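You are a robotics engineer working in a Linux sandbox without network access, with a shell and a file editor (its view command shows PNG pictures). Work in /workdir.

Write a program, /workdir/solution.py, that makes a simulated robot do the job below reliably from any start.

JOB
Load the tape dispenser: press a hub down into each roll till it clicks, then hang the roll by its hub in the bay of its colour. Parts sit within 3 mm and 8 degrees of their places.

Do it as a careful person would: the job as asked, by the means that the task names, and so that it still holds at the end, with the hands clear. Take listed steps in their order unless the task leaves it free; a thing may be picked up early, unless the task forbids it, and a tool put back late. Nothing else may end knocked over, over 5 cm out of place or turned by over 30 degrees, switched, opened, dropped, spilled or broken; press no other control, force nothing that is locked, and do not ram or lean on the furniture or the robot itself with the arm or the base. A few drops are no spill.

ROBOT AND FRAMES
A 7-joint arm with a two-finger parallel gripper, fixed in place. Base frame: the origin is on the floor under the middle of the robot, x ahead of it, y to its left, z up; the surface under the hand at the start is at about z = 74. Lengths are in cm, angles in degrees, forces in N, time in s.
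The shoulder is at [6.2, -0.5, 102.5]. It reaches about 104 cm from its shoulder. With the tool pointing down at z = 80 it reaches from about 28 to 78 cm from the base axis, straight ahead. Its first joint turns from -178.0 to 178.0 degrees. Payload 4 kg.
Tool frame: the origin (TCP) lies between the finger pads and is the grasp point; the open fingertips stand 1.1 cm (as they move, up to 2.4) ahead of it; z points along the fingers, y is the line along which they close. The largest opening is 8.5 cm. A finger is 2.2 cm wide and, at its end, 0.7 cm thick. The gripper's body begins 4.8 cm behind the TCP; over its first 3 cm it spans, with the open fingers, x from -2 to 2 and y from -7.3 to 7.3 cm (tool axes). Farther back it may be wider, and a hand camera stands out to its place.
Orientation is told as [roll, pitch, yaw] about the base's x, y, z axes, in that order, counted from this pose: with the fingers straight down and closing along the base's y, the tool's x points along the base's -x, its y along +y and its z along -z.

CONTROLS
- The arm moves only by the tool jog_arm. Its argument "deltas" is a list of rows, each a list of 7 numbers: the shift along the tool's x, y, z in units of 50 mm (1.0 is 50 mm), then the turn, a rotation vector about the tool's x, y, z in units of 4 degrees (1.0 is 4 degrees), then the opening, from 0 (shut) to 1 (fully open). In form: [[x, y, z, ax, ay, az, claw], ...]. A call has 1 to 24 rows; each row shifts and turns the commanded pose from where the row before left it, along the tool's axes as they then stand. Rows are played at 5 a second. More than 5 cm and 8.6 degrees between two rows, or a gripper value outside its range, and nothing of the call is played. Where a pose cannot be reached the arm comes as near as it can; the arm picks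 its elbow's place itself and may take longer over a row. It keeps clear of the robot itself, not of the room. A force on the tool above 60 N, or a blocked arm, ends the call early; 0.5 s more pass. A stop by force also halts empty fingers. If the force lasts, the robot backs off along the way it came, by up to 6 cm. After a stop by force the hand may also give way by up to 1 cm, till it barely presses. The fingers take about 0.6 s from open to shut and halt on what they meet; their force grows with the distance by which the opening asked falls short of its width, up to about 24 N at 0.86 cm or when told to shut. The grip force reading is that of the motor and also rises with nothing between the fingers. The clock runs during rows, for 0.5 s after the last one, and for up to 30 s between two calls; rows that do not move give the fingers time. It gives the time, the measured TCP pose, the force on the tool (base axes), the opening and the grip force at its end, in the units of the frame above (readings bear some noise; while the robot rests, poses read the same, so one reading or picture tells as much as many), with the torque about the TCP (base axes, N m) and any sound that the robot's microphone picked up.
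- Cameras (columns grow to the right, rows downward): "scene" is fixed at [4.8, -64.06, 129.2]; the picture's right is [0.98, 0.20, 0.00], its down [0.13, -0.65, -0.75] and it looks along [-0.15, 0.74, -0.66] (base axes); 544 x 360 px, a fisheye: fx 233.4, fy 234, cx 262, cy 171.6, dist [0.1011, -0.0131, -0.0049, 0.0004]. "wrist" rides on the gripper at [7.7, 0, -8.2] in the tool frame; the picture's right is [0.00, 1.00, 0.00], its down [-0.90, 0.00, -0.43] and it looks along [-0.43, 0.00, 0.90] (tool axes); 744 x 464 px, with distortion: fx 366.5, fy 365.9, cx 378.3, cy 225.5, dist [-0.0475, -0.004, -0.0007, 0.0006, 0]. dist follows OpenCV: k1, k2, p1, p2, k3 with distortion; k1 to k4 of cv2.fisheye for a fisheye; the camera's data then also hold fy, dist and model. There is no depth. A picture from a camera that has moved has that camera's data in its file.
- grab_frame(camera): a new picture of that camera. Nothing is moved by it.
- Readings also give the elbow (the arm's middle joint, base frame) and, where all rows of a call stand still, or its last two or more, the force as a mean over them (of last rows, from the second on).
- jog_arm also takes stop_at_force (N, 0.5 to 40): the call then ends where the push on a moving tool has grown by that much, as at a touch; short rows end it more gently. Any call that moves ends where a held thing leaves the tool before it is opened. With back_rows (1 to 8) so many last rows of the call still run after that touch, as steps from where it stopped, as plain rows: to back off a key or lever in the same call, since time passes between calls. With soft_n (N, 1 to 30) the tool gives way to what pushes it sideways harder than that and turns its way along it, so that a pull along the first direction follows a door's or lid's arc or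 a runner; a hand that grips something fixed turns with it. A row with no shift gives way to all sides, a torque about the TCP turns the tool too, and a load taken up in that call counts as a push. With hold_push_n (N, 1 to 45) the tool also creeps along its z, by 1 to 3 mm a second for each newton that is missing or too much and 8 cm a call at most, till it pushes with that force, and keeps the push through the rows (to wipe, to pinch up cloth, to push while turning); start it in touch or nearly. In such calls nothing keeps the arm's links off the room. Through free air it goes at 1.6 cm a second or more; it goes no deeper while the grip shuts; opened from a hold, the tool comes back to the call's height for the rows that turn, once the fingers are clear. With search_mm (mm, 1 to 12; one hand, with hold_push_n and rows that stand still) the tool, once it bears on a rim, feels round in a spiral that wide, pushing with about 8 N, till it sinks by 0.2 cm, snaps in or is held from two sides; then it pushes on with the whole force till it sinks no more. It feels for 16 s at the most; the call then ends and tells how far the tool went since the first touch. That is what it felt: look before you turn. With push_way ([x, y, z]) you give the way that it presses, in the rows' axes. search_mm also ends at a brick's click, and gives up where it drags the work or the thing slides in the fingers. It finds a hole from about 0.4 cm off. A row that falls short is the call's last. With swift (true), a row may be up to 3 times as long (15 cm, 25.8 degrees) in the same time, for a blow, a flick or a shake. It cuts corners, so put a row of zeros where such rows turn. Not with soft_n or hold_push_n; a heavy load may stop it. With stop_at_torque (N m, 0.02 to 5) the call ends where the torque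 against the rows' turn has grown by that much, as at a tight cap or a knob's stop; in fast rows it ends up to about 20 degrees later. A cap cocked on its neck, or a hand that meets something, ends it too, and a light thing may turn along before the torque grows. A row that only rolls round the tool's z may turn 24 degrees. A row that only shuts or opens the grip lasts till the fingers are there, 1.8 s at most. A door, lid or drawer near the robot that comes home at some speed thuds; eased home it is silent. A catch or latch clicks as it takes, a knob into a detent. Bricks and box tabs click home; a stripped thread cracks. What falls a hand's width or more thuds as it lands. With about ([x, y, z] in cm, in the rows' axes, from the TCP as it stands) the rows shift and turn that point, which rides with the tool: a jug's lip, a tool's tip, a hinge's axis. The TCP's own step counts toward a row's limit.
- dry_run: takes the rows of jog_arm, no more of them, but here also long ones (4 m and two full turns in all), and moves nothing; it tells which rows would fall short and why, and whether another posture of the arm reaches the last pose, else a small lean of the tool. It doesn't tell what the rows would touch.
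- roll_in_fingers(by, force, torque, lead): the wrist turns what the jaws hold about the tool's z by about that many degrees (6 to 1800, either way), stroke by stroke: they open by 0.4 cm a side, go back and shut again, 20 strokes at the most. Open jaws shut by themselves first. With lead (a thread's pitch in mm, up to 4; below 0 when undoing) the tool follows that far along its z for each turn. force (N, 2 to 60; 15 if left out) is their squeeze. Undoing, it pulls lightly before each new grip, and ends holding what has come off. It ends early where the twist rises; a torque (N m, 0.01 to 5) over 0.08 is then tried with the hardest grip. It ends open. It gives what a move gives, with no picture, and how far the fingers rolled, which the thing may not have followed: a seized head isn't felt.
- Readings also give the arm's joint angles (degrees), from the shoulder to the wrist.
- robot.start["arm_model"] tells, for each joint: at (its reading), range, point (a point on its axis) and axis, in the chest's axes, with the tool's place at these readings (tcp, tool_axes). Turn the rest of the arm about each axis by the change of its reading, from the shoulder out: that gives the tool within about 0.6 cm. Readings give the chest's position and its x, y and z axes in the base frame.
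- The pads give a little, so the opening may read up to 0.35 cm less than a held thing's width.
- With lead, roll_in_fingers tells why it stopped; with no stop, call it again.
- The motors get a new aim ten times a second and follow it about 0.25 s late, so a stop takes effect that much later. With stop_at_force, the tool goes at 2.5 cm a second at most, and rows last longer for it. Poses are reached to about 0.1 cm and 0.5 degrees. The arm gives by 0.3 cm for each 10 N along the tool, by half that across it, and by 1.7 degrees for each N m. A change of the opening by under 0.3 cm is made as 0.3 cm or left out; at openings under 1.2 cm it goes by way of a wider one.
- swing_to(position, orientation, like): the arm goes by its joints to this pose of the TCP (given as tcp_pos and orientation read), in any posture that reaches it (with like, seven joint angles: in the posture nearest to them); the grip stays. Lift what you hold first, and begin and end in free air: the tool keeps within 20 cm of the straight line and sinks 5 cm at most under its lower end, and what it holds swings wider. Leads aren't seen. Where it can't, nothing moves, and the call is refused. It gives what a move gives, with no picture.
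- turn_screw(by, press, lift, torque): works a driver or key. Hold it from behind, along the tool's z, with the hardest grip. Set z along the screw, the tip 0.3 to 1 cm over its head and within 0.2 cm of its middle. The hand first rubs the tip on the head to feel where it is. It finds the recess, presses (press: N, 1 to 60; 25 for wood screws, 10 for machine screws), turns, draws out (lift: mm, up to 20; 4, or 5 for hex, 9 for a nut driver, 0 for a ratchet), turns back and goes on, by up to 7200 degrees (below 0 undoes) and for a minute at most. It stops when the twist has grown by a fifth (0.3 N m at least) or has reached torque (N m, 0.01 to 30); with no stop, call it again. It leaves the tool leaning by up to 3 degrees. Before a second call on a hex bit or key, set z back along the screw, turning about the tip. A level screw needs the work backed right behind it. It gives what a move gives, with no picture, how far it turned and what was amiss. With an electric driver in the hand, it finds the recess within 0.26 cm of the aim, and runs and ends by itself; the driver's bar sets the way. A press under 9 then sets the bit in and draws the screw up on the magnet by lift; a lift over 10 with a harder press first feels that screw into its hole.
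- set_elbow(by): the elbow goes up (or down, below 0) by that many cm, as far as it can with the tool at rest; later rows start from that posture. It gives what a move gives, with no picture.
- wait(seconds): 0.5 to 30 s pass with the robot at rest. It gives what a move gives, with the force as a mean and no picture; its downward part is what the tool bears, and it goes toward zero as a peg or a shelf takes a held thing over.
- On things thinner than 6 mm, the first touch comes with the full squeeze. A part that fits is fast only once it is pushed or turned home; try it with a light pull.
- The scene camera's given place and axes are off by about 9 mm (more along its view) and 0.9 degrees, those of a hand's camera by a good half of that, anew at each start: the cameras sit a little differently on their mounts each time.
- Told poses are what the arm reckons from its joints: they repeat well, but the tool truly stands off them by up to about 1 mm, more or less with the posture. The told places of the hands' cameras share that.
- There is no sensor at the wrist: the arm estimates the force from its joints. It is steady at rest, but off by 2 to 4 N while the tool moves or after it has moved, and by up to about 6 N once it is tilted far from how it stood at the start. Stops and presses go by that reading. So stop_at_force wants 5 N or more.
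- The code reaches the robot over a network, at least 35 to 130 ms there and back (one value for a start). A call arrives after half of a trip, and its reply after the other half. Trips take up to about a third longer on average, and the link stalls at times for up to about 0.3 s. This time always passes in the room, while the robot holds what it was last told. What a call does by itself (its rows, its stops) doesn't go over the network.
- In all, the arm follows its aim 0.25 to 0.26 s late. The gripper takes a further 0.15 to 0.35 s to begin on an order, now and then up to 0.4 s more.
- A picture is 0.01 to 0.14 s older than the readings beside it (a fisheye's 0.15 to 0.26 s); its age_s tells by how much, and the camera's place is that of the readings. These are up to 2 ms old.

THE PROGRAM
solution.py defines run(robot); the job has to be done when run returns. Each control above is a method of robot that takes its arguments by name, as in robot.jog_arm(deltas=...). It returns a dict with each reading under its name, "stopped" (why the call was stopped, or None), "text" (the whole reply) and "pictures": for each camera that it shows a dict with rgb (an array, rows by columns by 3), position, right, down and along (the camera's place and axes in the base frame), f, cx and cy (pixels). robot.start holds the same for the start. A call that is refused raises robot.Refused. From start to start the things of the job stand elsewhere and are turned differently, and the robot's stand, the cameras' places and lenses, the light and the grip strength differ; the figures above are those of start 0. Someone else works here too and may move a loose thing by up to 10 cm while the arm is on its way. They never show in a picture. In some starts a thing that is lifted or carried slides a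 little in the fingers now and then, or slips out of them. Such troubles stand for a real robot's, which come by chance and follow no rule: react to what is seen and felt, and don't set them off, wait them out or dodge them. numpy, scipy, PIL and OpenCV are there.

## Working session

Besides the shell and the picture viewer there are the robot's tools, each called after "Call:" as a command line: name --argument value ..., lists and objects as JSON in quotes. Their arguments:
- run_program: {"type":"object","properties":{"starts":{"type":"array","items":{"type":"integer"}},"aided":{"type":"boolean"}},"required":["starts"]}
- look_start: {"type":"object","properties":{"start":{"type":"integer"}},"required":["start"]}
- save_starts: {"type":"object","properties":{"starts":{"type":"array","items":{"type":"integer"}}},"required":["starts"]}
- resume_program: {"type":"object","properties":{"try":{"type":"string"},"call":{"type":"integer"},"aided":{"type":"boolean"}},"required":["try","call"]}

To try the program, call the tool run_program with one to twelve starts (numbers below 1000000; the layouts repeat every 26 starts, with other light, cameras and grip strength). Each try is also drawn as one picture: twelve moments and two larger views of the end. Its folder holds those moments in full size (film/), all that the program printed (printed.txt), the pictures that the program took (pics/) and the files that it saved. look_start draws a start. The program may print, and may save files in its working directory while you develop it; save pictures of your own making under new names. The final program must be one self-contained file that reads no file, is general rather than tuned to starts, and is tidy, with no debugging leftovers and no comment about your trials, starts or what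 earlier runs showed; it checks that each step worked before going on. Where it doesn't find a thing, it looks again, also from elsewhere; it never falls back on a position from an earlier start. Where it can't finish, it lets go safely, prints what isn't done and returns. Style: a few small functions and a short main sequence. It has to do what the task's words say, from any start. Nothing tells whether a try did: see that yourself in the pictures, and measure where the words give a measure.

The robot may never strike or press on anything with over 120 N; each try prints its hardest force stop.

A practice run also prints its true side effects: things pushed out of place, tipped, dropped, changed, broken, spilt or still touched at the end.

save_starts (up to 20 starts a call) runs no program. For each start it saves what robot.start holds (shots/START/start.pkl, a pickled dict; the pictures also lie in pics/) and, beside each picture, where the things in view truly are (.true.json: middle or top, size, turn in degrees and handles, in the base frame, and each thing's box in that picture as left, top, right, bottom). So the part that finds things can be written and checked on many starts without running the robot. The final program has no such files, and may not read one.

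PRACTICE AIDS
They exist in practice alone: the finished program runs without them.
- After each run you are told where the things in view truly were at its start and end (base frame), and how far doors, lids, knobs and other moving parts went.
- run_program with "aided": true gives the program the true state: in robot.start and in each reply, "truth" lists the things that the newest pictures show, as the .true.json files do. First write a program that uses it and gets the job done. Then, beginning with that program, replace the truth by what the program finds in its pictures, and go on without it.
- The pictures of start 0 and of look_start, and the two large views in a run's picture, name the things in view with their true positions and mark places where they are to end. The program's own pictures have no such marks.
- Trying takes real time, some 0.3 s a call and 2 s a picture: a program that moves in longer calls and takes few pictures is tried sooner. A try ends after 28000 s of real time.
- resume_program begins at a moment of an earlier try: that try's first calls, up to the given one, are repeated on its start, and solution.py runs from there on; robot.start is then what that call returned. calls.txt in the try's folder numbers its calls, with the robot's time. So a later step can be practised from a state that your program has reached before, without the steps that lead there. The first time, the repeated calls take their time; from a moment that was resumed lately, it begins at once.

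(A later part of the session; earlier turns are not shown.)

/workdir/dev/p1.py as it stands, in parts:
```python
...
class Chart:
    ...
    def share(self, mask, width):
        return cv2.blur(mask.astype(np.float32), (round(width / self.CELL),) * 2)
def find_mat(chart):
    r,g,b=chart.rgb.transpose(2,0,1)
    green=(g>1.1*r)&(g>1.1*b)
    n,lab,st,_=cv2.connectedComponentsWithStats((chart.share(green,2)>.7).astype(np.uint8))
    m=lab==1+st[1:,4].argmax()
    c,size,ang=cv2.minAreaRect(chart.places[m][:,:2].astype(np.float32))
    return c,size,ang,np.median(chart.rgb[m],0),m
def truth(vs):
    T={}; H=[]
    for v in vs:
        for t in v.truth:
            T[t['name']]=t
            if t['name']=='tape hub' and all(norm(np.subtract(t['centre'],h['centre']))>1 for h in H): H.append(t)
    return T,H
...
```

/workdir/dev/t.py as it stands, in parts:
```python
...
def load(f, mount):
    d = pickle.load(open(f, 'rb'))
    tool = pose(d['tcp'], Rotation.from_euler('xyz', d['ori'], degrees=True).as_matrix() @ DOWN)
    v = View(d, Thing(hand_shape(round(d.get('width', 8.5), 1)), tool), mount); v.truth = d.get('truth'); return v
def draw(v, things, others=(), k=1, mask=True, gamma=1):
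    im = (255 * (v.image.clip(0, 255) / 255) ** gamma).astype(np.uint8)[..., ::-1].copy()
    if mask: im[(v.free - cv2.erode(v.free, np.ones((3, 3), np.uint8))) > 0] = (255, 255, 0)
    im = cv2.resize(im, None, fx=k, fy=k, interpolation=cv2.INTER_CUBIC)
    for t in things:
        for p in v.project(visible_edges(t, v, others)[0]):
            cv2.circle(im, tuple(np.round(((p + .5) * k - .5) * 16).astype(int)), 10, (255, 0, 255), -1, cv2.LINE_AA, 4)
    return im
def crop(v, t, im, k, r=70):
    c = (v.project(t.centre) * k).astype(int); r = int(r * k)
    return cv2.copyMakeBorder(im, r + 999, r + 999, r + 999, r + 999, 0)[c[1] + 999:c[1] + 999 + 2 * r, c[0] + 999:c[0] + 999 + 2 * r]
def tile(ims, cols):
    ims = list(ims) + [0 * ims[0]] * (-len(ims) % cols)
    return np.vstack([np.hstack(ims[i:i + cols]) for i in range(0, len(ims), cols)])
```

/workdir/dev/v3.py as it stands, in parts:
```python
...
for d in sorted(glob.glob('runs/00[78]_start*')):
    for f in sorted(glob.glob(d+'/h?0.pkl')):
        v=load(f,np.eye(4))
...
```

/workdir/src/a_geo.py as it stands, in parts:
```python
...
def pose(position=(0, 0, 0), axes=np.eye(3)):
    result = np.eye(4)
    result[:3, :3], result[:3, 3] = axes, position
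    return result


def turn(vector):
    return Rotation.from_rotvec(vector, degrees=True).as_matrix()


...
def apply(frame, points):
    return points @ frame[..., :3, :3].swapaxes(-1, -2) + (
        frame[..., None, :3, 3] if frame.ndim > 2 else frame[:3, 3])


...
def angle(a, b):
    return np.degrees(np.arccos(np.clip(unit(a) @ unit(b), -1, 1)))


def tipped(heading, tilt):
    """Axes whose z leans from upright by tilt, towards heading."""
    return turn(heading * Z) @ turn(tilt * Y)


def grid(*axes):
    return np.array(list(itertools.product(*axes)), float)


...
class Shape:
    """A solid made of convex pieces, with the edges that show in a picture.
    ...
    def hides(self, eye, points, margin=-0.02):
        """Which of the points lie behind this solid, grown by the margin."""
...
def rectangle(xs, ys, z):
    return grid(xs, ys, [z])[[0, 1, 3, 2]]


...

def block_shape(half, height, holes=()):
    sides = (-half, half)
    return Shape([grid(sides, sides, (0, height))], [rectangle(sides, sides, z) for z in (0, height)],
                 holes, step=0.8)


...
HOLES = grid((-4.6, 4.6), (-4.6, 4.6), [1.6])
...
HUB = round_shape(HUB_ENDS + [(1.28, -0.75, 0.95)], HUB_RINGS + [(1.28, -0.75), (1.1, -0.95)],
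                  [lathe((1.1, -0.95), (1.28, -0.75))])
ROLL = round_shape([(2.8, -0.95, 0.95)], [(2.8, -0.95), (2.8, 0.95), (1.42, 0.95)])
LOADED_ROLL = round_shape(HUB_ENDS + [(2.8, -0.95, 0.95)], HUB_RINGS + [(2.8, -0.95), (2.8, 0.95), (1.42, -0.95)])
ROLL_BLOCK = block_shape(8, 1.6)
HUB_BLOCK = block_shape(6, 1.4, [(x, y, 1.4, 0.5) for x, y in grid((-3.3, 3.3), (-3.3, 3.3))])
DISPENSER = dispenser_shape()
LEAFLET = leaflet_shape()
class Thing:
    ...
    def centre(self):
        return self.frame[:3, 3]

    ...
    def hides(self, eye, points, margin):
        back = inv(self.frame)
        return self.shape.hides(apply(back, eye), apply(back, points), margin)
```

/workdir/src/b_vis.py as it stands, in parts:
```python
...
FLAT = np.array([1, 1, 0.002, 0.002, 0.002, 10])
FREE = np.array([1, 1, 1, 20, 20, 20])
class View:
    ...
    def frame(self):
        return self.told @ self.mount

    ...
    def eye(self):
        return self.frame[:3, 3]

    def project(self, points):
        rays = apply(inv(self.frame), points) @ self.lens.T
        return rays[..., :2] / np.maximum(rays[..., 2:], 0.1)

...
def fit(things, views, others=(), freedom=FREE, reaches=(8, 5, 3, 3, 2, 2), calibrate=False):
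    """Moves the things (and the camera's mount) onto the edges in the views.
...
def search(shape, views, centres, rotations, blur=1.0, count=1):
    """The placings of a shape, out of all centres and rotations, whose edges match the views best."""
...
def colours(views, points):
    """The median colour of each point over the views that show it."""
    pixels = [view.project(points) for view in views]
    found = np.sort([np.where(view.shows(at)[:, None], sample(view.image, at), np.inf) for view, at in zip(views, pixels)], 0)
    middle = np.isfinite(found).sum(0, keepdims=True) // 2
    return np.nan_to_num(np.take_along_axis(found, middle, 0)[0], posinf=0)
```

```bash
cd /workdir && python - <<'EOF'
s=open('src/a_geo.py').read()
s=s.replace('''def block_shape(half, height, holes=()):
    sides = (-half, half)
    return Shape([grid(sides, sides, (0, height))], [rectangle(sides, sides, z) for z in (0, height)],
                 holes, step=0.8)
''','''def block_shape(depth, width, height, holes=()):
    xs, ys = (-depth / 2, depth / 2), (-width / 2, width / 2)
    return Shape([grid(xs, ys, (0, height))], [rectangle(xs, ys, z) for z in (0, height)], holes, step=width / 20)
''')
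s=s.replace('''ROLL_BLOCK = block_shape(8, 1.6)
HUB_BLOCK = block_shape(6, 1.4, [(x, y, 1.4, 0.5) for x, y in grid((-3.3, 3.3), (-3.3, 3.3))])
''','''MAT = block_shape(56, 62, 0.6)
ROLL_BLOCK = block_shape(16, 16, 1.6)
HUB_BLOCK = block_shape(12, 12, 1.4, [(x, y, 1.4, 0.5) for x, y in grid((-3.3, 3.3), (-3.3, 3.3))])
''')
open('src/a_geo.py','w').write(s)
EOF
cat > dev/p2.py <<'EOF'
exec(open('dev/p1.py').read().split("if __name__")[0])
def headings(step, tilt=0, span=360): return [tipped(h, tilt) for h in np.arange(-span/2, span/2, step)]
def yaw(t): return np.degrees(np.arctan2(t.frame[1,0],t.frame[0,0]))
def best(cands, views, others, freedom, reaches):
    sh=[fit([c],views,others,freedom,reaches)[0] for c in cands]
    i=int(np.argmax(sh)); cands[i].share=sh[i]; cands[i].all=[(round(c.score,2),round(s,2)) for c,s in zip(cands,sh)]; return cands[i]
def err(t,T,per=360): return f"{np.round(t.centre[:2]-T['centre'][:2],2)} z{t.centre[2]:.2f} yaw{(yaw(t)-T['yaw']+per/2)%per-per/2:.1f} {t.all}"
if __name__=='__main__':
  for d in sorted(glob.glob('runs/00[78]_start*')):
    mount=np.eye(4)
    vs=[load(f'{d}/s{i}.pkl',mount) for i in range(6)]; T,H=truth(vs)
    rs=[load(f,mount) for f in sorted(glob.glob(f'{d}/r?.pkl'))]
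    t0=time.time(); ch=Chart(vs,74.6); c,size,ang,col,m=find_mat(ch)
    axes=turn(((ang+45)%90-45)*Z); loc=ch.places[m]@axes
    mat=Thing(MAT,pose(axes@(loc[:,0].min()+27.6,(loc[:,1].min()+loc[:,1].max())/2,74),axes))
    rgb=ch.rgb/col*(80,110,80); r,g,b=rgb.transpose(2,0,1)
    local=apply(inv(mat.frame),ch.places); on=(abs(local[...,:2])<(28,31)).all(-1)
    wood=(r>1.6*b)&(r>g)&(g>1.2*b)
    covered=on&(ch.share(m,9)<.15)
    bl=best(search(ROLL_BLOCK,vs,ch.places[covered&(ch.share(wood,12)>.3)],headings(3,span=90),2.5,2),vs,[],FLAT,(12,8,5,3))
    t1=time.time()
    print(d[-3:],'block',err(bl,T['roll block'],90),round(t1-t0,1))
    rolls=[Thing(ROLL,pose(p+.95*Z)) for p in apply(bl.frame,HOLES)]
    oth=rolls+[bl]
    sh=fit(oth,vs+rs[:1],oth,FLAT,(10,8,6,5),True)
    sh=fit(oth,vs+rs,oth,FLAT,(8,6,5,3,3,2,2,2),True)
    R=[np.array(T[n]['centre']) for n in T if 'tape roll' in n]
    print('    ',np.round(sh,2),mount[:3,3].round(2),Rotation.from_matrix(mount[:3,:3]).as_rotvec(degrees=True).round(2),[min((t.centre-p for p in R),key=norm).round(2).tolist() for t in rolls],round(time.time()-t1,1))
    np.save(f'{d}/mount.npy',mount)
EOF
python dev/p2.py
```

```text
rt3 block [-0.16  0.64] z74.60 yaw-0.3 [(np.float64(0.71), np.float64(0.45)), (np.float64(0.37), np.float64(0.22))] 1.3
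     [0.88 0.95 0.93 0.92 0.96] [ 0.31  0.01 -0.47] [0.25 0.49 0.1 ] [[-0.0, -0.08, 0.04], [-0.05, -0.06, 0.04], [0.01, -0.03, 0.04], [-0.03, -0.02, 0.04]] 0.5
104 block [-0.31 -0.25] z74.60 yaw-0.2 [(np.float64(0.74), np.float64(0.57)), (np.float64(0.46), np.float64(0.31))] 1.3
     [0.86 0.9  0.9  0.88 0.89] [-0.01 -0.28 -0.1 ] [-0.06 -0.31  0.29] [[-0.04, -0.06, 0.05], [-0.03, -0.06, 0.05], [-0.04, 0.02, 0.04], [-0.02, 0.01, 0.04]] 0.5
105 block [-0.06 -0.35] z74.60 yaw0.3 [(np.float64(0.73), np.float64(0.76)), (np.float64(0.47), np.float64(0.24))] 1.2
     [0.89 0.94 0.92 0.92 0.93] [-0.36  0.14  0.01] [0.28 0.05 0.28] [[0.02, -0.08, 0.05], [-0.03, -0.06, 0.05], [0.04, -0.04, 0.05], [-0.01, -0.02, 0.04]] 0.5
106 block [-0.5  -0.19] z74.59 yaw-0.1 [(np.float64(0.68), np.float64(0.43)), (np.float64(0.42), np.float64(0.3))] 1.1
     [0.87 0.93 0.93 0.92 0.96] [ 0.05 -0.27 -0.61] [ 0.31 -0.18  0.24] [[0.12, -0.05, 0.05], [0.06, -0.04, 0.04], [0.13, -0.09, 0.04], [0.08, -0.08, 0.04]] 0.5
109 block [-0.4  -0.51] z74.59 yaw0.1 [(np.float64(0.7), np.float64(0.39)), (np.float64(0.47), np.float64(0.32))] 1.3
     [0.84 0.86 0.87 0.84 0.91] [ 0.14 -0.27 -0.93] [ 0.04 -0.28 -0.24] [[-0.16, -0.1, 0.05], [-0.11, -0.02, 0.05], [-0.1, -0.05, 0.04], [-0.14, -0.08, 0.04]] 0.5
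111 block [-0.15 -0.21] z74.60 yaw-0.1 [(np.float64(0.7), np.float64(0.68)), (np.float64(0.42), np.float64(0.24))] 1.2
     [0.85 0.92 0.91 0.93 0.93] [-0.44  0.1   0.14] [0.42 0.24 0.1 ] [[0.07, 0.0, 0.05], [0.02, 0.02, 0.05], [0.09, -0.05, 0.05], [0.05, 0.07, 0.05]] 0.5
114 block [0.78 0.21] z74.60 yaw0.1 [(np.float64(0.65), np.float64(0.34)), (np.float64(0.42), np.float64(0.21))] 1.3
     [0.88 0.89 0.89 0.87 0.88] [-0.17  0.04  1.03] [-0.5  -0.15 -0.6 ] [[0.02, -0.04, 0.05], [0.04, -0.03, 0.06], [0.12, -0.05, 0.05], [0.04, 0.05, 0.05]] 0.5
116 block [0.05 0.03] z74.61 yaw-0.1 [(np.float64(0.78), np.float64(0.77)), (np.float64(0.46), np.float64(0.28))] 1.4
     [0.92 0.93 0.95 0.92 0.95] [0.09 0.16 0.23] [ 0.08 -0.18  0.15] [[0.03, 0.04, 0.06], [-0.01, 0.02, 0.05], [0.01, -0.02, 0.06], [-0.03, 0.06, 0.05]] 0.5
120 block [ 0.11 -0.6 ] z74.60 yaw-0.4 [(np.float64(0.75), np.float64(0.49)), (np.float64(0.43), np.float64(0.27))] 1.3
     [0.9  0.94 0.96 0.92 0.97] [-0.41 -0.13  0.17] [-0.13 -0.3  -0.48] [[-0.01, -0.04, 0.06], [0.03, -0.02, 0.05], [0.0, 0.03, 0.05], [0.04, 0.04, 0.05]] 0.5
121 block [-0.11 -0.83] z74.60 yaw0.2 [(np.float64(0.72), np.float64(0.72)), (np.float64(0.42), np.float64(0.38))] 1.3
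     [0.89 0.93 0.92 0.9  0.92] [-0.4  -0.08 -0.05] [-0.07 -0.56  0.15] [[-0.07, -0.03, 0.05], [0.01, -0.01, 0.05], [-0.05, -0.02, 0.05], [0.04, -0.01, 0.05]] 0.5
125 block [-0.57 -0.38] z74.60 yaw0.4 [(np.float64(0.67), np.float64(0.36)), (np.float64(0.46), np.float64(0.24))] 1.3
     [0.91 0.93 0.94 0.91 0.91] [-0.17 -0.58 -0.66] [-0.07 -0.14  0.56] [[-0.04, 0.02, 0.04], [0.01, 0.04, 0.05], [-0.03, -0.03, 0.04], [0.02, -0.02, 0.04]] 0.5
128 block [0.47 0.73] z74.60 yaw-0.2 [(np.float64(0.63), np.float64(0.43)), (np.float64(0.48), np.float64(0.21))] 1.3
     [0.87 0.91 0.92 0.91 0.93] [-0.08  0.29  0.79] [-0.01  0.41  0.29] [[-0.01, -0.02, 0.05], [0.04, 0.07, 0.05], [0.07, 0.04, 0.05], [0.02, 0.02, 0.05]] 0.5
129 block [0.73 0.35] z74.60 yaw0.0 [(np.float64(0.72), np.float64(0.83)), (np.float64(0.42), np.float64(0.28))] 1.1
     [0.87 0.92 0.95 0.92 0.94] [ 0.17  0.67 -0.33] [-0.2   0.45  0.21] [[0.04, -0.04, 0.05], [0.01, -0.01, 0.05], [0.06, -0.0, 0.04], [0.03, 0.01, 0.04]] 0.5
```

```bash
cd /workdir && cat > dev/p3.py <<'EOF'
exec(open('dev/p2.py').read().split("if __name__=='__main__':\n  for d in sorted(glob.glob('runs/00[78]_start*')):\n    mount")[0])
np.set_printoptions(legacy='1.25')
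ims=[]
for d in sorted(glob.glob('runs/00[78]_start*')):
    mount=np.load(f'{d}/mount.npy')
    vs=[load(f'{d}/s{i}.pkl',mount) for i in range(6)]; T,H=truth(vs)
    t0=time.time(); ch=Chart(vs,74.6); c,size,ang,col,m=find_mat(ch)
    axes=turn(((ang+45)%90-45)*Z); loc=ch.places[m]@axes
    mat=Thing(MAT,pose(axes@(loc[:,0].min()+27.6,(loc[:,1].min()+loc[:,1].max())/2,74),axes))
    sh=fit([mat],vs,[],FLAT,(10,8,5,3)); mat.all=sh
    print(d[-3:],'mat',err(mat,T['green craft board'],90))
    rgb=ch.rgb/col*(80,110,80); r,g,b=rgb.transpose(2,0,1)
    local=apply(inv(mat.frame),ch.places); on=(abs(local[...,:2])<(28,31)).all(-1)
    wood=(r>1.6*b)&(r>g)&(g>1.2*b)
    covered=on&(ch.share(m,9)<.15)
    t0=time.time()
    leaf=best(search(LEAFLET,vs,ch.places[(abs(local[...,0]-8)<4)&(abs(local[...,1])<4)],[mat.frame[:3,:3]@a for a in headings(2,span=24)],2.5,2),vs,[],FLAT,(12,8,5,3))
    tl=dict(T['dispenser leaflet']); tl['centre']=apply(pose(tl['centre'],turn((tl['yaw']+90)*Z)),-9.65*X)
    print('    leaf',err(leaf,tl,90),round(time.time()-t0,1)); t0=time.time()
    front=apply(inv(leaf.frame),ch.places)[...,0]<0
    bl=best(search(ROLL_BLOCK,vs,ch.places[front&covered&(ch.share(wood,12)>.3)],headings(3,span=90),2.5,2),vs,[],FLAT,(12,8,5,3))
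    hb=best(search(HUB_BLOCK,vs,ch.places[front&covered&(ch.share(wood,9)>.6)&(norm(ch.places-bl.centre,axis=2)>13)],headings(3,span=90),2,2),vs,[],FLAT,(8,5,3))
    print('    hubblock',err(hb,T['hub block'],90),round(time.time()-t0,1)); t0=time.time()
    gate=front&on&(ch.share(m,9)<.3)&(ch.share(g<100,9)>.5); 
    dp=best(search(DISPENSER,vs,ch.places[gate],headings(4),2,3),vs,[],FLAT,(8,5,3,2))
    print('    disp',gate.sum(),err(dp,T['tape dispenser']),round(time.time()-t0,1)); t0=time.time()
    rolls=[Thing(ROLL,pose(p+.95*Z)) for p in apply(bl.frame,HOLES)]
    ch=Chart(vs,75.9); rgb=ch.rgb/col*(80,110,80); r,g,b=rgb.transpose(2,0,1)
    pale=(r>.97*g)&(r<1.55*b)&(g>100)
    grey=rgb.mean(2); rough=np.sqrt(np.maximum(0,ch.share(grey**2,3.6)-ch.share(grey,3.6)**2))/ch.share(grey,3.6)
    zone=(abs(local[...,1])<45)&(local[...,0]>-36)&~leaf.hides(np.array([60,0,200.]),ch.places.reshape(-1,3),0).reshape(on.shape)&(local[...,0]<20)
    gate=zone&(ch.share(pale,1.2)>.85)&(rough>.03)
    idx=[np.unravel_index(norm(ch.places[...,:2]-h['centre'][:2],axis=2).argmin(),on.shape) for h in H]
    print('    hubgate',gate.sum(),[(round(float(ch.share(pale,1.2)[i]),2),round(float(rough[i]),3)) for i in idx])
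    P=ch.places[gate].copy(); P[:,2]=np.where(on[gate],75.9,75.3)
    c=search(HUB,vs,P,headings(15,81),1.3,8)+search(HUB,vs,apply(hb.frame,grid((-3.3,3.3),(-3.3,3.3),[2.6])),[np.eye(3)],1.3,4)
    for t in c: t.share=fit([t],vs,[],np.array([1,1,.3,5,5,10]),(4,3,2,2))[0]
    print('    hubs',[(round(t.score,2),round(t.share,2),round(min(norm(t.centre-h['centre']) for h in H),1)) for t in c],round(time.time()-t0,1))
    im=ch.rgb[::-1,::-1,::-1].clip(0,255).astype(np.uint8).copy(); im[gate[::-1,::-1]]=(255,0,255); ims.append(im)
cv2.imwrite('pics/m.png',tile(ims,5))
EOF
python dev/p3.py
```

```text
rt3 mat [-0.04 -0.07] z74.00 yaw-0.4 [0.7311320754716981]
    leaf [0.09 0.  ] z74.60 yaw-0.4 [(0.7, 0.84), (0.44, 0.6)] 0.3
    hubblock [-0.1  -0.03] z74.60 yaw-0.5 [(0.8, 0.94), (0.28, 0.39)] 1.6
    disp 1518 [-0.03 -0.04] z74.62 yaw-0.6 [(0.51, 0.75), (0.43, 0.61), (0.4, 0.55)] 15.9
    hubgate 4711 [(1.0, 0.338), (1.0, 0.41), (1.0, 0.403), (1.0, 0.18)]
    hubs [(0.27, 0.42, 0.3), (0.23, 0.44, 0.4), (0.23, 0.81, 0.2), (0.21, 0.43, 24.0), (0.2, 0.46, 0.1), (0.2, 0.32, 18.1), (0.19, 0.33, 18.5), (0.18, 0.36, 9.9), (0.1, 0.29, 5.8), (0.09, 0.23, 5.0), (0.08, 0.23, 9.0), (0.08, 0.24, 6.5)] 5.1
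104 mat [-0.03 -0.03] z74.00 yaw-0.4 [0.8702702702702703]
    leaf [0.24 0.14] z74.60 yaw-0.4 [(0.66, 0.78), (0.48, 0.65)] 0.3
    hubblock [-0.07  0.01] z74.61 yaw-0.5 [(0.74, 0.78), (0.35, 0.35)] 2.0
    disp 1178 [-0.05  0.01] z74.60 yaw0.4 [(0.48, 0.72), (0.39, 0.57), (0.37, 0.54)] 12.1
    hubgate 4552 [(1.0, 0.384), (1.0, 0.339), (1.0, 0.401), (1.0, 0.369)]
    hubs [(0.28, 0.22, 43.7), (0.28, 0.2, 36.0), (0.26, 0.74, 0.2), (0.26, 0.15, 14.9), (0.25, 0.16, 15.7), (0.25, 0.78, 0.1), (0.25, 0.21, 38.9), (0.25, 0.24, 34.0), (0.11, 0.29, 7.8), (0.08, 0.26, 5.2), (0.08, 0.21, 7.5), (0.03, 0.2, 5.2)] 4.4
105 mat [0.01 0.01] z74.00 yaw-0.0 [0.8846153846153846]
    leaf [0.23 0.05] z74.60 yaw0.0 [(0.69, 0.81), (0.46, 0.67)] 0.3
    hubblock [ 0.02 -0.06] z74.60 yaw-0.1 [(0.72, 0.87), (0.29, 0.37)] 1.6
    disp 1341 [ 0.05 -0.01] z74.60 yaw-0.1 [(0.54, 0.7), (0.48, 0.62), (0.42, 0.61)] 13.6
    hubgate 4776 [(1.0, 0.369), (1.0, 0.175), (1.0, 0.204), (1.0, 0.159)]
    hubs [(0.35, 0.27, 14.3), (0.33, 0.27, 16.2), (0.33, 0.27, 28.4), (0.33, 0.15, 18.3), (0.33, 0.35, 32.3), (0.33, 0.25, 24.7), (0.32, 0.25, 21.3), (0.31, 0.19, 38.5), (0.57, 0.78, 0.2), (0.11, 0.32, 7.8), (0.02, 0.2, 6.6), (0.01, 0.27, 6.6)] 5.1
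106 mat [ 0.06 -0.11] z74.00 yaw-0.1 [0.7096774193548387]
    leaf [ 0.29 -0.05] z74.60 yaw-0.0 [(0.69, 0.82), (0.42, 0.59)] 0.3
    hubblock [ 0.02 -0.14] z74.60 yaw-0.1 [(0.7, 0.88), (0.27, 0.37)] 1.8
    disp 1618 [ 0.07 -0.02] z74.60 yaw0.4 [(0.5, 0.75), (0.44, 0.64), (0.38, 0.62)] 12.6
    hubgate 3203 [(1.0, 0.403), (1.0, 0.319), (1.0, 0.353), (1.0, 0.205)]
    hubs [(0.28, 0.23, 13.7), (0.28, 0.19, 14.7), (0.26, 0.74, 0.1), (0.25, 0.28, 12.9), (0.22, 0.23, 13.8), (0.22, 0.29, 13.3), (0.21, 0.27, 13.3), (0.21, 0.37, 0.8), (0.6, 0.76, 0.3), (0.1, 0.24, 6.0), (0.07, 0.29, 4.8), (0.05, 0.17, 5.7)] 4.4
109 mat [-0.09  0.01] z74.00 yaw-0.0 [0.6073298429319371]
    leaf [ 0.05 -0.04] z74.60 yaw-0.1 [(0.66, 0.55), (0.44, 0.49)] 0.4
    hubblock [-0.16  0.04] z74.61 yaw-0.2 [(0.76, 0.62), (0.28, 0.23)] 2.0
    disp 1114 [-0.12 -0.1 ] z74.61 yaw0.0 [(0.51, 0.72), (0.43, 0.62), (0.42, 0.55)] 11.0
    hubgate 4272 [(0.67, 0.282), (1.0, 0.156), (1.0, 0.295), (1.0, 0.27)]
    hubs [(0.31, 0.72, 0.4), (0.24, 0.33, 18.8), (0.24, 0.45, 0.5), (0.21, 0.23, 18.9), (0.21, 0.4, 0.2), (0.19, 0.36, 11.5), (0.19, 0.27, 7.9), (0.19, 0.31, 7.8), (0.5, 0.73, 0.4), (0.12, 0.28, 6.4), (0.09, 0.27, 6.7), (0.09, 0.22, 7.8)] 4.8
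111 mat [ 0.1 -0. ] z74.00 yaw-0.2 [0.7177033492822966]
    leaf [0.26 0.12] z74.60 yaw-0.1 [(0.75, 0.6), (0.52, 0.4)] 0.4
    hubblock [ 0.01 -0.09] z74.60 yaw-0.2 [(0.7, 0.94), (0.29, 0.48)] 1.7
    disp 1158 [0.05 0.07] z74.60 yaw0.2 [(0.54, 0.68), (0.4, 0.57), (0.38, 0.57)] 11.5
    hubgate 4535 [(1.0, 0.365), (1.0, 0.186), (1.0, 0.31), (1.0, 0.311)]
    hubs [(0.4, 0.78, 0.2), (0.34, 0.44, 0.2), (0.29, 0.38, 11.4), (0.28, 0.32, 13.8), (0.27, 0.23, 10.0), (0.23, 0.32, 9.1), (0.2, 0.36, 0.7), (0.2, 0.7, 0.2), (0.1, 0.24, 6.0), (0.08, 0.27, 8.9), (0.08, 0.21, 4.9), (0.06, 0.21, 4.4)] 4.9
114 mat [ 0.11 -0.15] z74.00 yaw0.1 [0.7666666666666667]
    leaf [0.24 0.01] z74.60 yaw0.2 [(0.67, 0.59), (0.43, 0.47)] 0.3
    hubblock [ 0.03 -0.16] z74.60 yaw0.2 [(0.71, 0.72), (0.31, 0.3)] 1.8
    disp 929 [0.08 0.01] z74.60 yaw-0.7 [(0.52, 0.61), (0.45, 0.5), (0.4, 0.48)] 12.0
    hubgate 4823 [(1.0, 0.329), (1.0, 0.328), (0.67, 0.246), (1.0, 0.256)]
    hubs [(0.27, 0.76, 0.2), (0.24, 0.55, 0.3), (0.21, 0.43, 0.6), (0.17, 0.14, 16.6), (0.17, 0.15, 11.7), (0.16, 0.25, 13.4), (0.16, 0.13, 10.4), (0.16, 0.17, 21.4), (0.55, 0.67, 0.2), (0.1, 0.22, 6.7), (0.07, 0.25, 5.3), (0.03, 0.2, 6.5)] 5.1
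116 mat [-0.02  0.03] z74.00 yaw-0.2 [0.7668393782383419]
    leaf [0.22 0.03] z74.60 yaw-0.1 [(0.69, 0.81), (0.46, 0.66)] 0.4
    hubblock [-0.03 -0.03] z74.60 yaw-0.2 [(0.83, 0.94), (0.32, 0.38)] 2.1
    disp 1074 [-0.04  0.03] z74.60 yaw0.1 [(0.54, 0.73), (0.5, 0.64), (0.45, 0.61)] 12.5
    hubgate 3575 [(1.0, 0.34), (1.0, 0.331), (1.0, 0.298), (1.0, 0.233)]
    hubs [(0.42, 0.69, 0.1), (0.36, 0.84, 0.2), (0.25, 0.59, 0.1), (0.21, 0.25, 39.0), (0.19, 0.36, 17.6), (0.19, 0.23, 42.8), (0.18, 0.17, 15.7), (0.18, 0.1, 13.1), (0.07, 0.29, 4.7), (0.05, 0.26, 7.4)] 4.3
120 mat [-0.02  0.03] z74.00 yaw-0.1 [0.7339449541284404]
    leaf [0.25 0.02] z74.60 yaw-0.1 [(0.68, 0.8), (0.44, 0.62)] 0.5
    hubblock [-0.   -0.11] z74.60 yaw-0.1 [(0.74, 0.92), (0.24, 0.32)] 2.5
    disp 1433 [-0.03 -0.05] z74.62 yaw-0.1 [(0.56, 0.78), (0.4, 0.63), (0.4, 0.62)] 17.3
    hubgate 3654 [(1.0, 0.334), (1.0, 0.372), (1.0, 0.392), (1.0, 0.278)]
    hubs [(0.36, 0.84, 0.1), (0.34, 0.81, 0.2), (0.25, 0.25, 1.3), (0.24, 0.39, 20.7), (0.24, 0.46, 0.4), (0.23, 0.4, 15.5), (0.22, 0.3, 18.0), (0.21, 0.34, 9.5), (0.06, 0.28, 6.6), (0.03, 0.33, 5.3)] 5.0
121 mat [ 0.   -0.01] z74.00 yaw0.1 [0.8670886075949367]
    leaf [0.18 0.02] z74.60 yaw0.1 [(0.69, 0.8), (0.46, 0.64)] 0.4
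    hubblock [-0.06 -0.04] z74.60 yaw0.1 [(0.73, 0.88), (0.27, 0.4)] 1.9
    disp 995 [ 0.01 -0.07] z74.60 yaw0.4 [(0.5, 0.68), (0.44, 0.54), (0.44, 0.61)] 8.4
    hubgate 4678 [(1.0, 0.245), (1.0, 0.184), (1.0, 0.309), (1.0, 0.267)]
    hubs [(0.25, 0.61, 0.1), (0.23, 0.41, 0.4), (0.21, 0.45, 0.1), (0.18, 0.15, 15.3), (0.18, 0.27, 3.0), (0.16, 0.3, 8.8), (0.16, 0.11, 50.3), (0.15, 0.19, 18.9), (0.56, 0.85, 0.2), (0.09, 0.27, 6.5), (0.07, 0.32, 6.7), (0.06, 0.3, 4.8)] 5.3
125 mat [ 0.07 -0.05] z74.00 yaw0.2 [0.8700564971751412]
    leaf [0.29 0.05] z74.60 yaw0.3 [(0.68, 0.8), (0.46, 0.69)] 0.3
    hubblock [ 0.06 -0.09] z74.61 yaw0.2 [(0.74, 0.85), (0.36, 0.28)] 1.9
    disp 1661 [ 0.01 -0.03] z74.61 yaw0.3 [(0.49, 0.63), (0.48, 0.79), (0.42, 0.6)] 16.3
    hubgate 3763 [(1.0, 0.37), (1.0, 0.231), (1.0, 0.438), (1.0, 0.188)]
    hubs [(0.31, 0.23, 39.9), (0.3, 0.26, 45.6), (0.3, 0.25, 42.5), (0.3, 0.29, 31.3), (0.29, 0.22, 27.7), (0.29, 0.26, 29.7), (0.28, 0.23, 47.6), (0.28, 0.2, 24.1), (0.12, 0.31, 5.7), (0.1, 0.31, 7.9), (0.09, 0.35, 4.8), (0.08, 0.31, 11.0)] 4.7
128 mat [-0.01 -0.02] z74.00 yaw-0.3 [0.9206349206349206]
    leaf [0.31 0.08] z74.60 yaw-0.3 [(0.66, 0.83), (0.5, 0.69)] 0.3
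    hubblock [-0.    0.01] z74.60 yaw-0.3 [(0.78, 0.88), (0.35, 0.36)] 1.6
    disp 1313 [-0.03  0.05] z74.61 yaw-0.4 [(0.57, 0.71), (0.45, 0.55), (0.43, 0.6)] 8.6
    hubgate 4550 [(1.0, 0.331), (1.0, 0.134), (1.0, 0.349), (1.0, 0.115)]
    hubs [(0.35, 0.57, 0.1), (0.33, 0.83, 0.2), (0.31, 0.75, 0.2), (0.28, 0.12, 44.3), (0.28, 0.11, 47.3), (0.28, 0.06, 37.9), (0.27, 0.05, 40.4), (0.26, 0.05, 35.3), (0.09, 0.24, 6.1), (0.09, 0.23, 6.2), (0.06, 0.24, 9.2)] 5.0
129 mat [ 0.   -0.09] z74.00 yaw-0.2 [0.7463414634146341]
    leaf [0.28 0.06] z74.60 yaw-0.3 [(0.76, 0.64), (0.53, 0.55)] 0.4
    hubblock [-0.02 -0.09] z74.61 yaw-0.3 [(0.7, 0.79), (0.31, 0.34)] 1.7
    disp 1258 [0.03 0.01] z74.62 yaw-0.4 [(0.51, 0.78), (0.39, 0.63), (0.34, 0.47)] 12.5
    hubgate 4147 [(1.0, 0.395), (1.0, 0.136), (1.0, 0.4), (1.0, 0.314)]
    hubs [(0.31, 0.36, 10.5), (0.29, 0.3, 9.3), (0.28, 0.38, 12.6), (0.28, 0.72, 0.0), (0.27, 0.3, 8.7), (0.27, 0.7, 0.0), (0.26, 0.81, 0.2), (0.25, 0.37, 22.1), (0.1, 0.4, 11.1), (0.1, 0.25, 4.7), (0.07, 0.29, 4.7), (0.07, 0.25, 7.8)] 4.5
```

```bash
cd /workdir && cat > dev/p4.py <<'EOF'
exec(open('dev/p2.py').read().split("if __name__=='__main__':\n  for d in sorted(glob.glob('runs/00[78]_start*')):\n    mount")[0])
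np.set_printoptions(legacy='1.25')
ims=[]
def oddness(views, places):
    own = np.log(colours(views, places) + 20)
    res=[]
    for h in range(0,180,15):
        way = turn(h*Z)[:,0]
        res.append(np.min([norm(np.log(colours(views, places + d*way)+20)-own,axis=1) for d in (-4,4)],0))
    return res
for d in sorted(glob.glob('runs/00[78]_start*')):
    mount=np.load(f'{d}/mount.npy')
    vs=[load(f'{d}/s{i}.pkl',mount) for i in range(6)]; T,H=truth(vs)
    t0=time.time(); ch=Chart(vs,74.6); c,size,ang,col,m=find_mat(ch)
    ch=Chart(vs,75.6); rgb=ch.rgb/col*(80,110,80); r,g,b=rgb.transpose(2,0,1)
    pale=(r>.97*g)&(r<1.55*b)&(g>90)
    L=np.log(rgb+20).astype(np.float32)
    # bendiness: smaller eigenvalue of the structure tensor of squashed gradients
    gx,gy=(cv2.Sobel(L,cv2.CV_32F,*o,scale=1/8) for o in ((1,0),(0,1)))
    w=1/((gx*gx+gy*gy).sum(2)+.04**2)
    B=lambda a: cv2.GaussianBlur((a.sum(2)*w).astype(np.float32),(0,0),3.5)
    a,bb,c=B(gx*gx),B(gx*gy),B(gy*gy)
    e=(a+c)-np.hypot(a-c,2*bb)
    sc=e*(ch.share(pale,1.6)>.7)
    idx=[np.unravel_index(norm(ch.places[...,:2]-h['centre'][:2],axis=2).argmin(),e.shape) for h in H]
    mc=np.array(T['green craft board']['centre'])
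    zone=(abs(ch.places[...,1]-mc[1])<45)&(ch.places[...,0]<mc[0]+6)&(ch.places[...,0]>44)
    s=sc*zone; out=[]
    for k in range(9):
        i=np.unravel_index(s.argmax(),s.shape); p=ch.places[i]; out.append((round(float(s[i]),2),round(min(norm(p[:2]-h['centre'][:2]) for h in H),1))); s[norm(ch.places-p,axis=2)<3]=0
    print(d[-3:],[round(float(sc[i]),2) for i in idx],out)
    im=ch.rgb[::-1,::-1,::-1].clip(0,255).astype(np.uint8).copy(); im[...,0]=np.maximum(im[...,0]*.6,(sc*zone*600).clip(0,255)[::-1,::-1]); ims.append(im)
cv2.imwrite('pics/m.png',tile(ims,5))
EOF
python dev/p4.py
```

```text
rt3 [0.63, 0.61, 0.79, 0.75] [(0.85, 24.3), (0.83, 0.4), (0.77, 0.5), (0.76, 1.4), (0.72, 1.5), (0.65, 2.6), (0.6, 3.2), (0.49, 59.4), (0.37, 3.5)]
104 [0.66, 0.58, 0.57, 0.56] [(0.72, 1.4), (0.68, 1.4), (0.68, 1.6), (0.65, 1.4), (0.61, 57.2), (0.57, 17.5), (0.56, 60.7), (0.56, 55.1), (0.56, 44.3)]
105 [0.62, 0.49, 0.0, 0.51] [(0.86, 0.9), (0.78, 1.5), (0.68, 2.0), (0.67, 60.7), (0.61, 15.0), (0.58, 1.4), (0.51, 13.9), (0.5, 60.0), (0.47, 1.8)]
106 [0.51, 0.8, 0.62, 0.64] [(0.82, 0.3), (0.81, 1.5), (0.69, 1.0), (0.6, 1.4), (0.54, 2.1), (0.53, 60.1), (0.5, 61.6), (0.35, 45.5), (0.33, 58.8)]
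109 [0.0, 0.55, 0.63, 0.64] [(0.81, 1.3), (0.8, 11.0), (0.76, 1.4), (0.75, 1.2), (0.7, 1.3), (0.65, 37.8), (0.56, 58.7), (0.54, 2.0), (0.53, 59.1)]
111 [0.43, 0.71, 0.75, 0.83] [(0.84, 0.2), (0.81, 1.0), (0.78, 19.7), (0.75, 0.2), (0.73, 2.3), (0.59, 3.2), (0.56, 64.6), (0.48, 1.1), (0.44, 22.9)]
114 [0.65, 0.51, 0.0, 0.76] [(0.86, 11.9), (0.82, 1.0), (0.82, 1.2), (0.74, 1.2), (0.7, 41.1), (0.6, 1.4), (0.59, 13.7), (0.57, 8.3), (0.55, 2.3)]
116 [0.55, 0.39, 0.47, 0.7] [(0.79, 1.4), (0.79, 26.9), (0.72, 27.8), (0.71, 1.5), (0.56, 1.1), (0.54, 1.7), (0.53, 2.0), (0.45, 1.0), (0.43, 3.0)]
120 [0.63, 0.62, 0.73, 0.65] [(0.8, 1.3), (0.7, 1.5), (0.69, 1.7), (0.68, 4.3), (0.68, 1.6), (0.65, 1.3), (0.55, 22.7), (0.44, 46.9), (0.4, 9.5)]
121 [0.79, 0.68, 0.57, 0.66] [(0.85, 16.7), (0.83, 0.3), (0.78, 1.3), (0.74, 0.7), (0.64, 1.4), (0.62, 41.3), (0.58, 59.9), (0.57, 1.8), (0.56, 60.6)]
125 [0.74, 0.78, 0.67, 0.64] [(0.83, 1.4), (0.81, 1.3), (0.78, 22.3), (0.73, 1.2), (0.69, 1.0), (0.59, 58.0), (0.53, 14.6), (0.53, 48.1), (0.49, 56.2)]
128 [0.67, 0.53, 0.58, 0.61] [(0.86, 1.3), (0.73, 26.0), (0.69, 2.5), (0.66, 1.6), (0.62, 37.7), (0.62, 1.0), (0.6, 31.3), (0.58, 22.7), (0.53, 58.6)]
129 [0.71, 0.6, 0.65, 0.66] [(0.87, 8.1), (0.85, 1.1), (0.73, 1.7), (0.72, 1.6), (0.71, 1.8), (0.71, 1.2), (0.63, 2.8), (0.6, 27.7), (0.59, 59.0)]
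```

```bash
cd /workdir && cat > dev/p5.py <<'EOF'
exec(open('dev/p2.py').read().split("if __name__=='__main__':\n  for d in sorted(glob.glob('runs/00[78]_start*')):\n    mount")[0])
np.set_printoptions(legacy='1.25')
for d in sorted(glob.glob('runs/00[78]_start*')):
    mount=np.load(f'{d}/mount.npy')
    vs=[load(f'{d}/s{i}.pkl',mount) for i in range(6)]; T,H=truth(vs)
    t0=time.time(); ch=Chart(vs,74.6); c,size,ang,col,m=find_mat(ch)
    ch=Chart(vs,75.6); rgb=ch.rgb/col*(80,110,80); r,g,b=rgb.transpose(2,0,1)
    pale=(r>.97*g)&(r<1.55*b)&(g>90)
    L=np.log(rgb+20).astype(np.float32)
    gx,gy=(cv2.Sobel(L,cv2.CV_32F,*o,scale=1/8) for o in ((1,0),(0,1)))
    w=1/((gx*gx+gy*gy).sum(2)+.04**2)
    B=lambda a: cv2.GaussianBlur((a.sum(2)*w).astype(np.float32),(0,0),3.5)
    a,bb,c=B(gx*gx),B(gx*gy),B(gy*gy)
    e=(a+c)-np.hypot(a-c,2*bb)
    mt=T['green craft board']; mc=np.array(mt['centre'])
    zone=(abs(ch.places[...,1]-mc[1])<45)&(ch.places[...,0]<mc[0]+6)&(ch.places[...,0]>44)
    gate=zone&(ch.share(pale,1.2)>.7)&(e>.25)
    P=(ch.places[gate][:,None]+grid((-.1,.1),(-.1,.1),[0])).reshape(-1,3)
    on=(abs(apply(inv(pose(mc,turn((mt['yaw']+90)*Z))),P)[:,:2])<(28,31)).all(1); P[:,2]=np.where(on,75.9,75.3)
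    c=search(HUB,vs,P,headings(10,81),1.0,8)
    for t in c: t.share=fit([t],vs,[],np.array([1,1,.3,5,5,10]),(3,2,2))[0]
    print(d[-3:],gate.sum(),[(round(t.score,2),round(t.share,2),round(min(norm(t.centre-h['centre']) for h in H),1)) for t in c],round(time.time()-t0,1))
EOF
python dev/p5.py
```

```text
rt3 535 [(0.29, 0.48, 0.1), (0.27, 0.69, 0.1), (0.27, 0.67, 0.2), (0.23, 0.35, 23.1), (0.2, 0.45, 0.5), (0.19, 0.32, 4.6), (0.12, 0.17, 3.2), (0.12, 0.27, 2.6)] 3.3
104 665 [(0.37, 0.79, 0.2), (0.35, 0.25, 45.1), (0.3, 0.85, 0.2), (0.24, 0.41, 0.6), (0.19, 0.42, 0.1), (0.17, 0.27, 47.6), (0.15, 0.13, 16.6), (0.13, 0.22, 12.3)] 4.2
105 897 [(0.32, 0.81, 0.2), (0.25, 0.42, 0.1), (0.25, 0.28, 14.4), (0.23, 0.6, 0.2), (0.18, 0.24, 34.3), (0.18, 0.13, 15.0), (0.17, 0.35, 2.3), (0.17, 0.09, 14.1)] 4.9
106 274 [(0.35, 0.75, 0.1), (0.27, 0.76, 0.2), (0.22, 0.52, 0.5), (0.18, 0.32, 1.6), (0.15, 0.25, 3.5), (0.12, 0.24, 45.1), (0.12, 0.22, 61.1), (0.12, 0.18, 45.8)] 2.6
109 672 [(0.36, 0.69, 0.4), (0.25, 0.65, 0.3), (0.22, 0.46, 0.3), (0.18, 0.33, 11.9), (0.16, 0.31, 1.3), (0.15, 0.39, 58.8), (0.14, 0.26, 48.9), (0.14, 0.27, 8.5)] 4.1
111 459 [(0.41, 0.73, 0.1), (0.4, 0.66, 0.2), (0.28, 0.76, 0.2), (0.22, 0.48, 0.5), (0.14, 0.26, 20.2), (0.13, 0.17, 3.3), (0.12, 0.31, 64.6), (0.11, 0.24, 22.8)] 3.2
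114 530 [(0.33, 0.58, 0.3), (0.29, 0.7, 0.2), (0.24, 0.46, 0.5), (0.23, 0.15, 27.0), (0.2, 0.12, 24.8), (0.19, 0.15, 22.4), (0.17, 0.27, 40.8), (0.15, 0.28, 1.3)] 3.6
116 494 [(0.43, 0.7, 0.1), (0.41, 0.82, 0.1), (0.3, 0.75, 0.2), (0.28, 0.73, 0.2), (0.19, 0.32, 25.1), (0.18, 0.27, 50.3), (0.16, 0.29, 3.3), (0.15, 0.36, 27.0)] 3.6
120 462 [(0.39, 0.78, 0.1), (0.34, 0.73, 0.1), (0.31, 0.83, 0.1), (0.24, 0.53, 0.6), (0.22, 0.36, 22.9), (0.22, 0.39, 10.1), (0.21, 0.4, 6.5), (0.15, 0.18, 3.4)] 3.2
121 711 [(0.32, 0.69, 0.1), (0.28, 0.61, 0.1), (0.21, 0.47, 0.1), (0.16, 0.32, 16.6), (0.16, 0.1, 19.0), (0.15, 0.39, 2.0), (0.14, 0.44, 60.7), (0.14, 0.16, 18.3)] 4.7
125 780 [(0.29, 0.63, 0.2), (0.29, 0.56, 0.2), (0.26, 0.72, 0.1), (0.25, 0.25, 47.5), (0.25, 0.69, 0.1), (0.21, 0.33, 21.9), (0.19, 0.32, 5.8), (0.17, 0.21, 3.0)] 4.6
128 870 [(0.36, 0.65, 0.1), (0.35, 0.81, 0.1), (0.32, 0.72, 0.2), (0.23, 0.43, 0.3), (0.19, 0.34, 25.1), (0.17, 0.38, 27.4), (0.16, 0.17, 21.9), (0.16, 0.24, 11.3)] 4.7
129 736 [(0.33, 0.82, 0.2), (0.31, 0.62, 0.1), (0.28, 0.6, 0.2), (0.27, 0.6, 0.2), (0.21, 0.29, 26.6), (0.2, 0.34, 10.4), (0.19, 0.34, 14.5), (0.19, 0.3, 24.2)] 3.7
```

```bash
cd /workdir && cat > dev/p6.py <<'EOF'
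exec(open('dev/p2.py').read().split("if __name__=='__main__':\n  for d in sorted(glob.glob('runs/00[78]_start*')):\n    mount")[0])
np.set_printoptions(legacy='1.25')
ims=[]; rng=np.random.default_rng(0)
for d in sorted(glob.glob('runs/00[78]_start*')):
    mount=np.load(f'{d}/mount.npy'); out=[]
    for f in sorted(glob.glob(d+'/h?0.pkl')):
        vs=[load(f,mount),load(f.replace('0.pkl','1.pkl'),mount)]; v=vs[0]
        hs=[t for t in v.truth if t['name']=='tape hub']
        h=min(hs,key=lambda t:norm(v.project(np.array(t['centre']))-(372,232))); t0=time.time()
        c0=np.array(h['centre'])+np.r_[rng.uniform(-.6,.6,2),0]; c0[2]=77.2 if h['centre'][2]>77 else 75.75
        P=c0+grid(np.arange(-1.2,1.21,.15),np.arange(-1.2,1.21,.15),(-.4,0,.4))
        if c0[2]>77: cs=search(HUB,vs,P,[np.eye(3)],1.3)
        else: cs=[c for tilt in (81,102) for hs in (headings(10,tilt)[:18],headings(10,tilt)[18:]) for c in search(HUB,vs,P,hs,1.3)]
        b=best(cs,vs,[],FREE,(5,4,3,3,2,2,2))
        out.append(f"{np.round(b.centre-h['centre'],2)} t{angle(b.axis,Z)-h['tilt']:.0f} {[s for _,s in b.all]}")
        im=crop(v,b,draw(v,[b],k=1.5),1.5,r=56).copy(); cv2.putText(im,f"{d[-3:]} {f[-6]} {b.share:.2f}",(2,12),0,.38,(0,255,255),1); ims.append(im)
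    print(d[-3:],' | '.join(out),round(time.time()-t0,1))
cv2.imwrite('pics/m.png',tile(ims,11))
EOF
python dev/p6.py
```

```text
rt3 [ 0.04 -0.05  0.1 ] t0 [0.36, 0.84, 0.53, 0.25] | [-0.04 -0.07  0.07] t-0 [0.86, 0.39, 0.25, 0.59] | [-0.04 -0.03  0.15] t1 [0.61, 0.64, 0.42, 0.83] | [-0.07 -0.05  0.03] t-1 [0.7, 0.39, 0.4, 0.56] 1.0
104 [-0.03 -0.05  0.06] t2 [0.45, 0.64, 0.46, 0.8] | [ 0.   -0.01  0.05] t-0 [0.85, 0.4, 0.4, 0.64] | [-0.01 -0.01  0.08] t-0 [0.27, 0.79, 0.43, 0.42] | [-0.06  0.03  0.08] t0 [0.51, 0.8, 0.59, 0.5] 0.9
105 [-0.06 -0.07  0.07] t-0 [0.88, 0.87, 0.37, 0.54] | [ 0.03 -0.38  0.22] t1 [0.35, 0.39, 0.35, 0.36] | [-0.12 -0.01  0.14] t5 [0.91] | [-0.08 -0.01 -0.02] t-0 [0.69, 0.3, 0.39, 0.42] 1.0
106 [ 0.03 -0.07  0.11] t-0 [0.86, 0.44, 0.56, 0.61] | [-0.08 -0.16  0.2 ] t-22 [0.32, 0.53, 0.47, 0.34] | [ 0.02 -0.13  0.17] t-0 [0.81, 0.36, 0.49, 0.46] | [ 0.07 -0.17  0.14] t1 [0.81] 0.1
109 [-0.12  0.    0.21] t3 [0.86] | [-0.12  0.04 -0.05] t1 [0.6, 0.31, 0.39, 0.36] | [-0.16 -0.02  0.06] t-1 [0.47, 0.82, 0.45, 0.48] | [-0.15 -0.    0.2 ] t-0 [0.4, 0.74, 0.55, 0.45] 1.0
111 [ 0.02 -0.02  0.23] t-1 [0.84, 0.41, 0.43, 0.58] | [ 0.01 -0.04  0.13] t0 [0.27, 0.63, 0.33, 0.24] | [ 0.05 -0.02  0.09] t0 [0.8, 0.29, 0.36, 0.52] | [ 0.   -0.01  0.13] t1 [0.6, 0.64, 0.42, 0.82] 1.0
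114 [ 0.03 -0.12  0.14] t1 [0.35, 0.83, 0.49, 0.49] | [ 0.01 -0.06  0.19] t-1 [0.78, 0.42, 0.36, 0.5] | [-0.03 -0.04  0.14] t6 [0.91] | [ 0.1  -0.06  0.17] t-0 [0.41, 0.42, 0.8, 0.46] 0.9
116 [ 0.08 -0.01  0.21] t-0 [0.84, 0.39, 0.47, 0.49] | [ 0.01 -0.03  0.2 ] t-1 [0.86, 0.36, 0.4, 0.61] | [ 0.04 -0.03  0.1 ] t-0 [0.37, 0.84, 0.58, 0.28] | [ 0.04 -0.04  0.02] t-1 [0.46, 0.77, 0.54, 0.45] 1.0
120 [ 0.08 -0.01  0.09] t-0 [0.85, 0.39, 0.52, 0.54] | [0.1  0.01 0.14] t-0 [0.42, 0.85, 0.36, 0.46] | [ 0.07 -0.07  0.  ] t0 [0.87, 0.37, 0.44, 0.6] | [ 0.03 -0.07  0.08] t-0 [0.78, 0.41, 0.49, 0.47] 1.0
121 [-0.04 -0.    0.16] t2 [0.84] | [ 0.07 -0.07  0.34] t-1 [0.33, 0.56, 0.39, 0.31] | [-0.03  0.03  0.2 ] t-0 [0.81, 0.46, 0.52, 0.34] | [-0.03 -0.03  0.09] t1 [0.38, 0.78, 0.57, 0.44] 0.9
125 [-0.06  0.01 -0.01] t1 [0.53, 0.56, 0.48, 0.81] | [-0.02  0.05  0.14] t-0 [0.74, 0.46, 0.38, 0.56] | [0.03 0.05 0.11] t-0 [0.35, 0.81, 0.4, 0.31] | [-0.03 -0.05  0.07] t-3 [0.66, 0.39, 0.48, 0.42] 0.8
128 [ 0.02 -0.04  0.14] t-0 [0.36, 0.83, 0.54, 0.43] | [ 0.23 -0.34  0.05] t2 [0.39, 0.28, 0.28, 0.36] | [ 0.06 -0.03  0.1 ] t-1 [0.83, 0.43, 0.47, 0.49] | [ 0.03 -0.02  0.02] t-0 [0.27, 0.69, 0.4, 0.32] 1.0
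129 [-0.01  0.04  0.15] t0 [0.82, 0.39, 0.41, 0.53] | [ 0.   -0.02  0.16] t-1 [0.77, 0.44, 0.43, 0.32] | [-0.05  0.05 -0.08] t1 [0.87, 0.51, 0.5, 0.65] | [ 0.03 -0.02  0.1 ] t-0 [0.49, 0.85, 0.59, 0.48] 0.9
```

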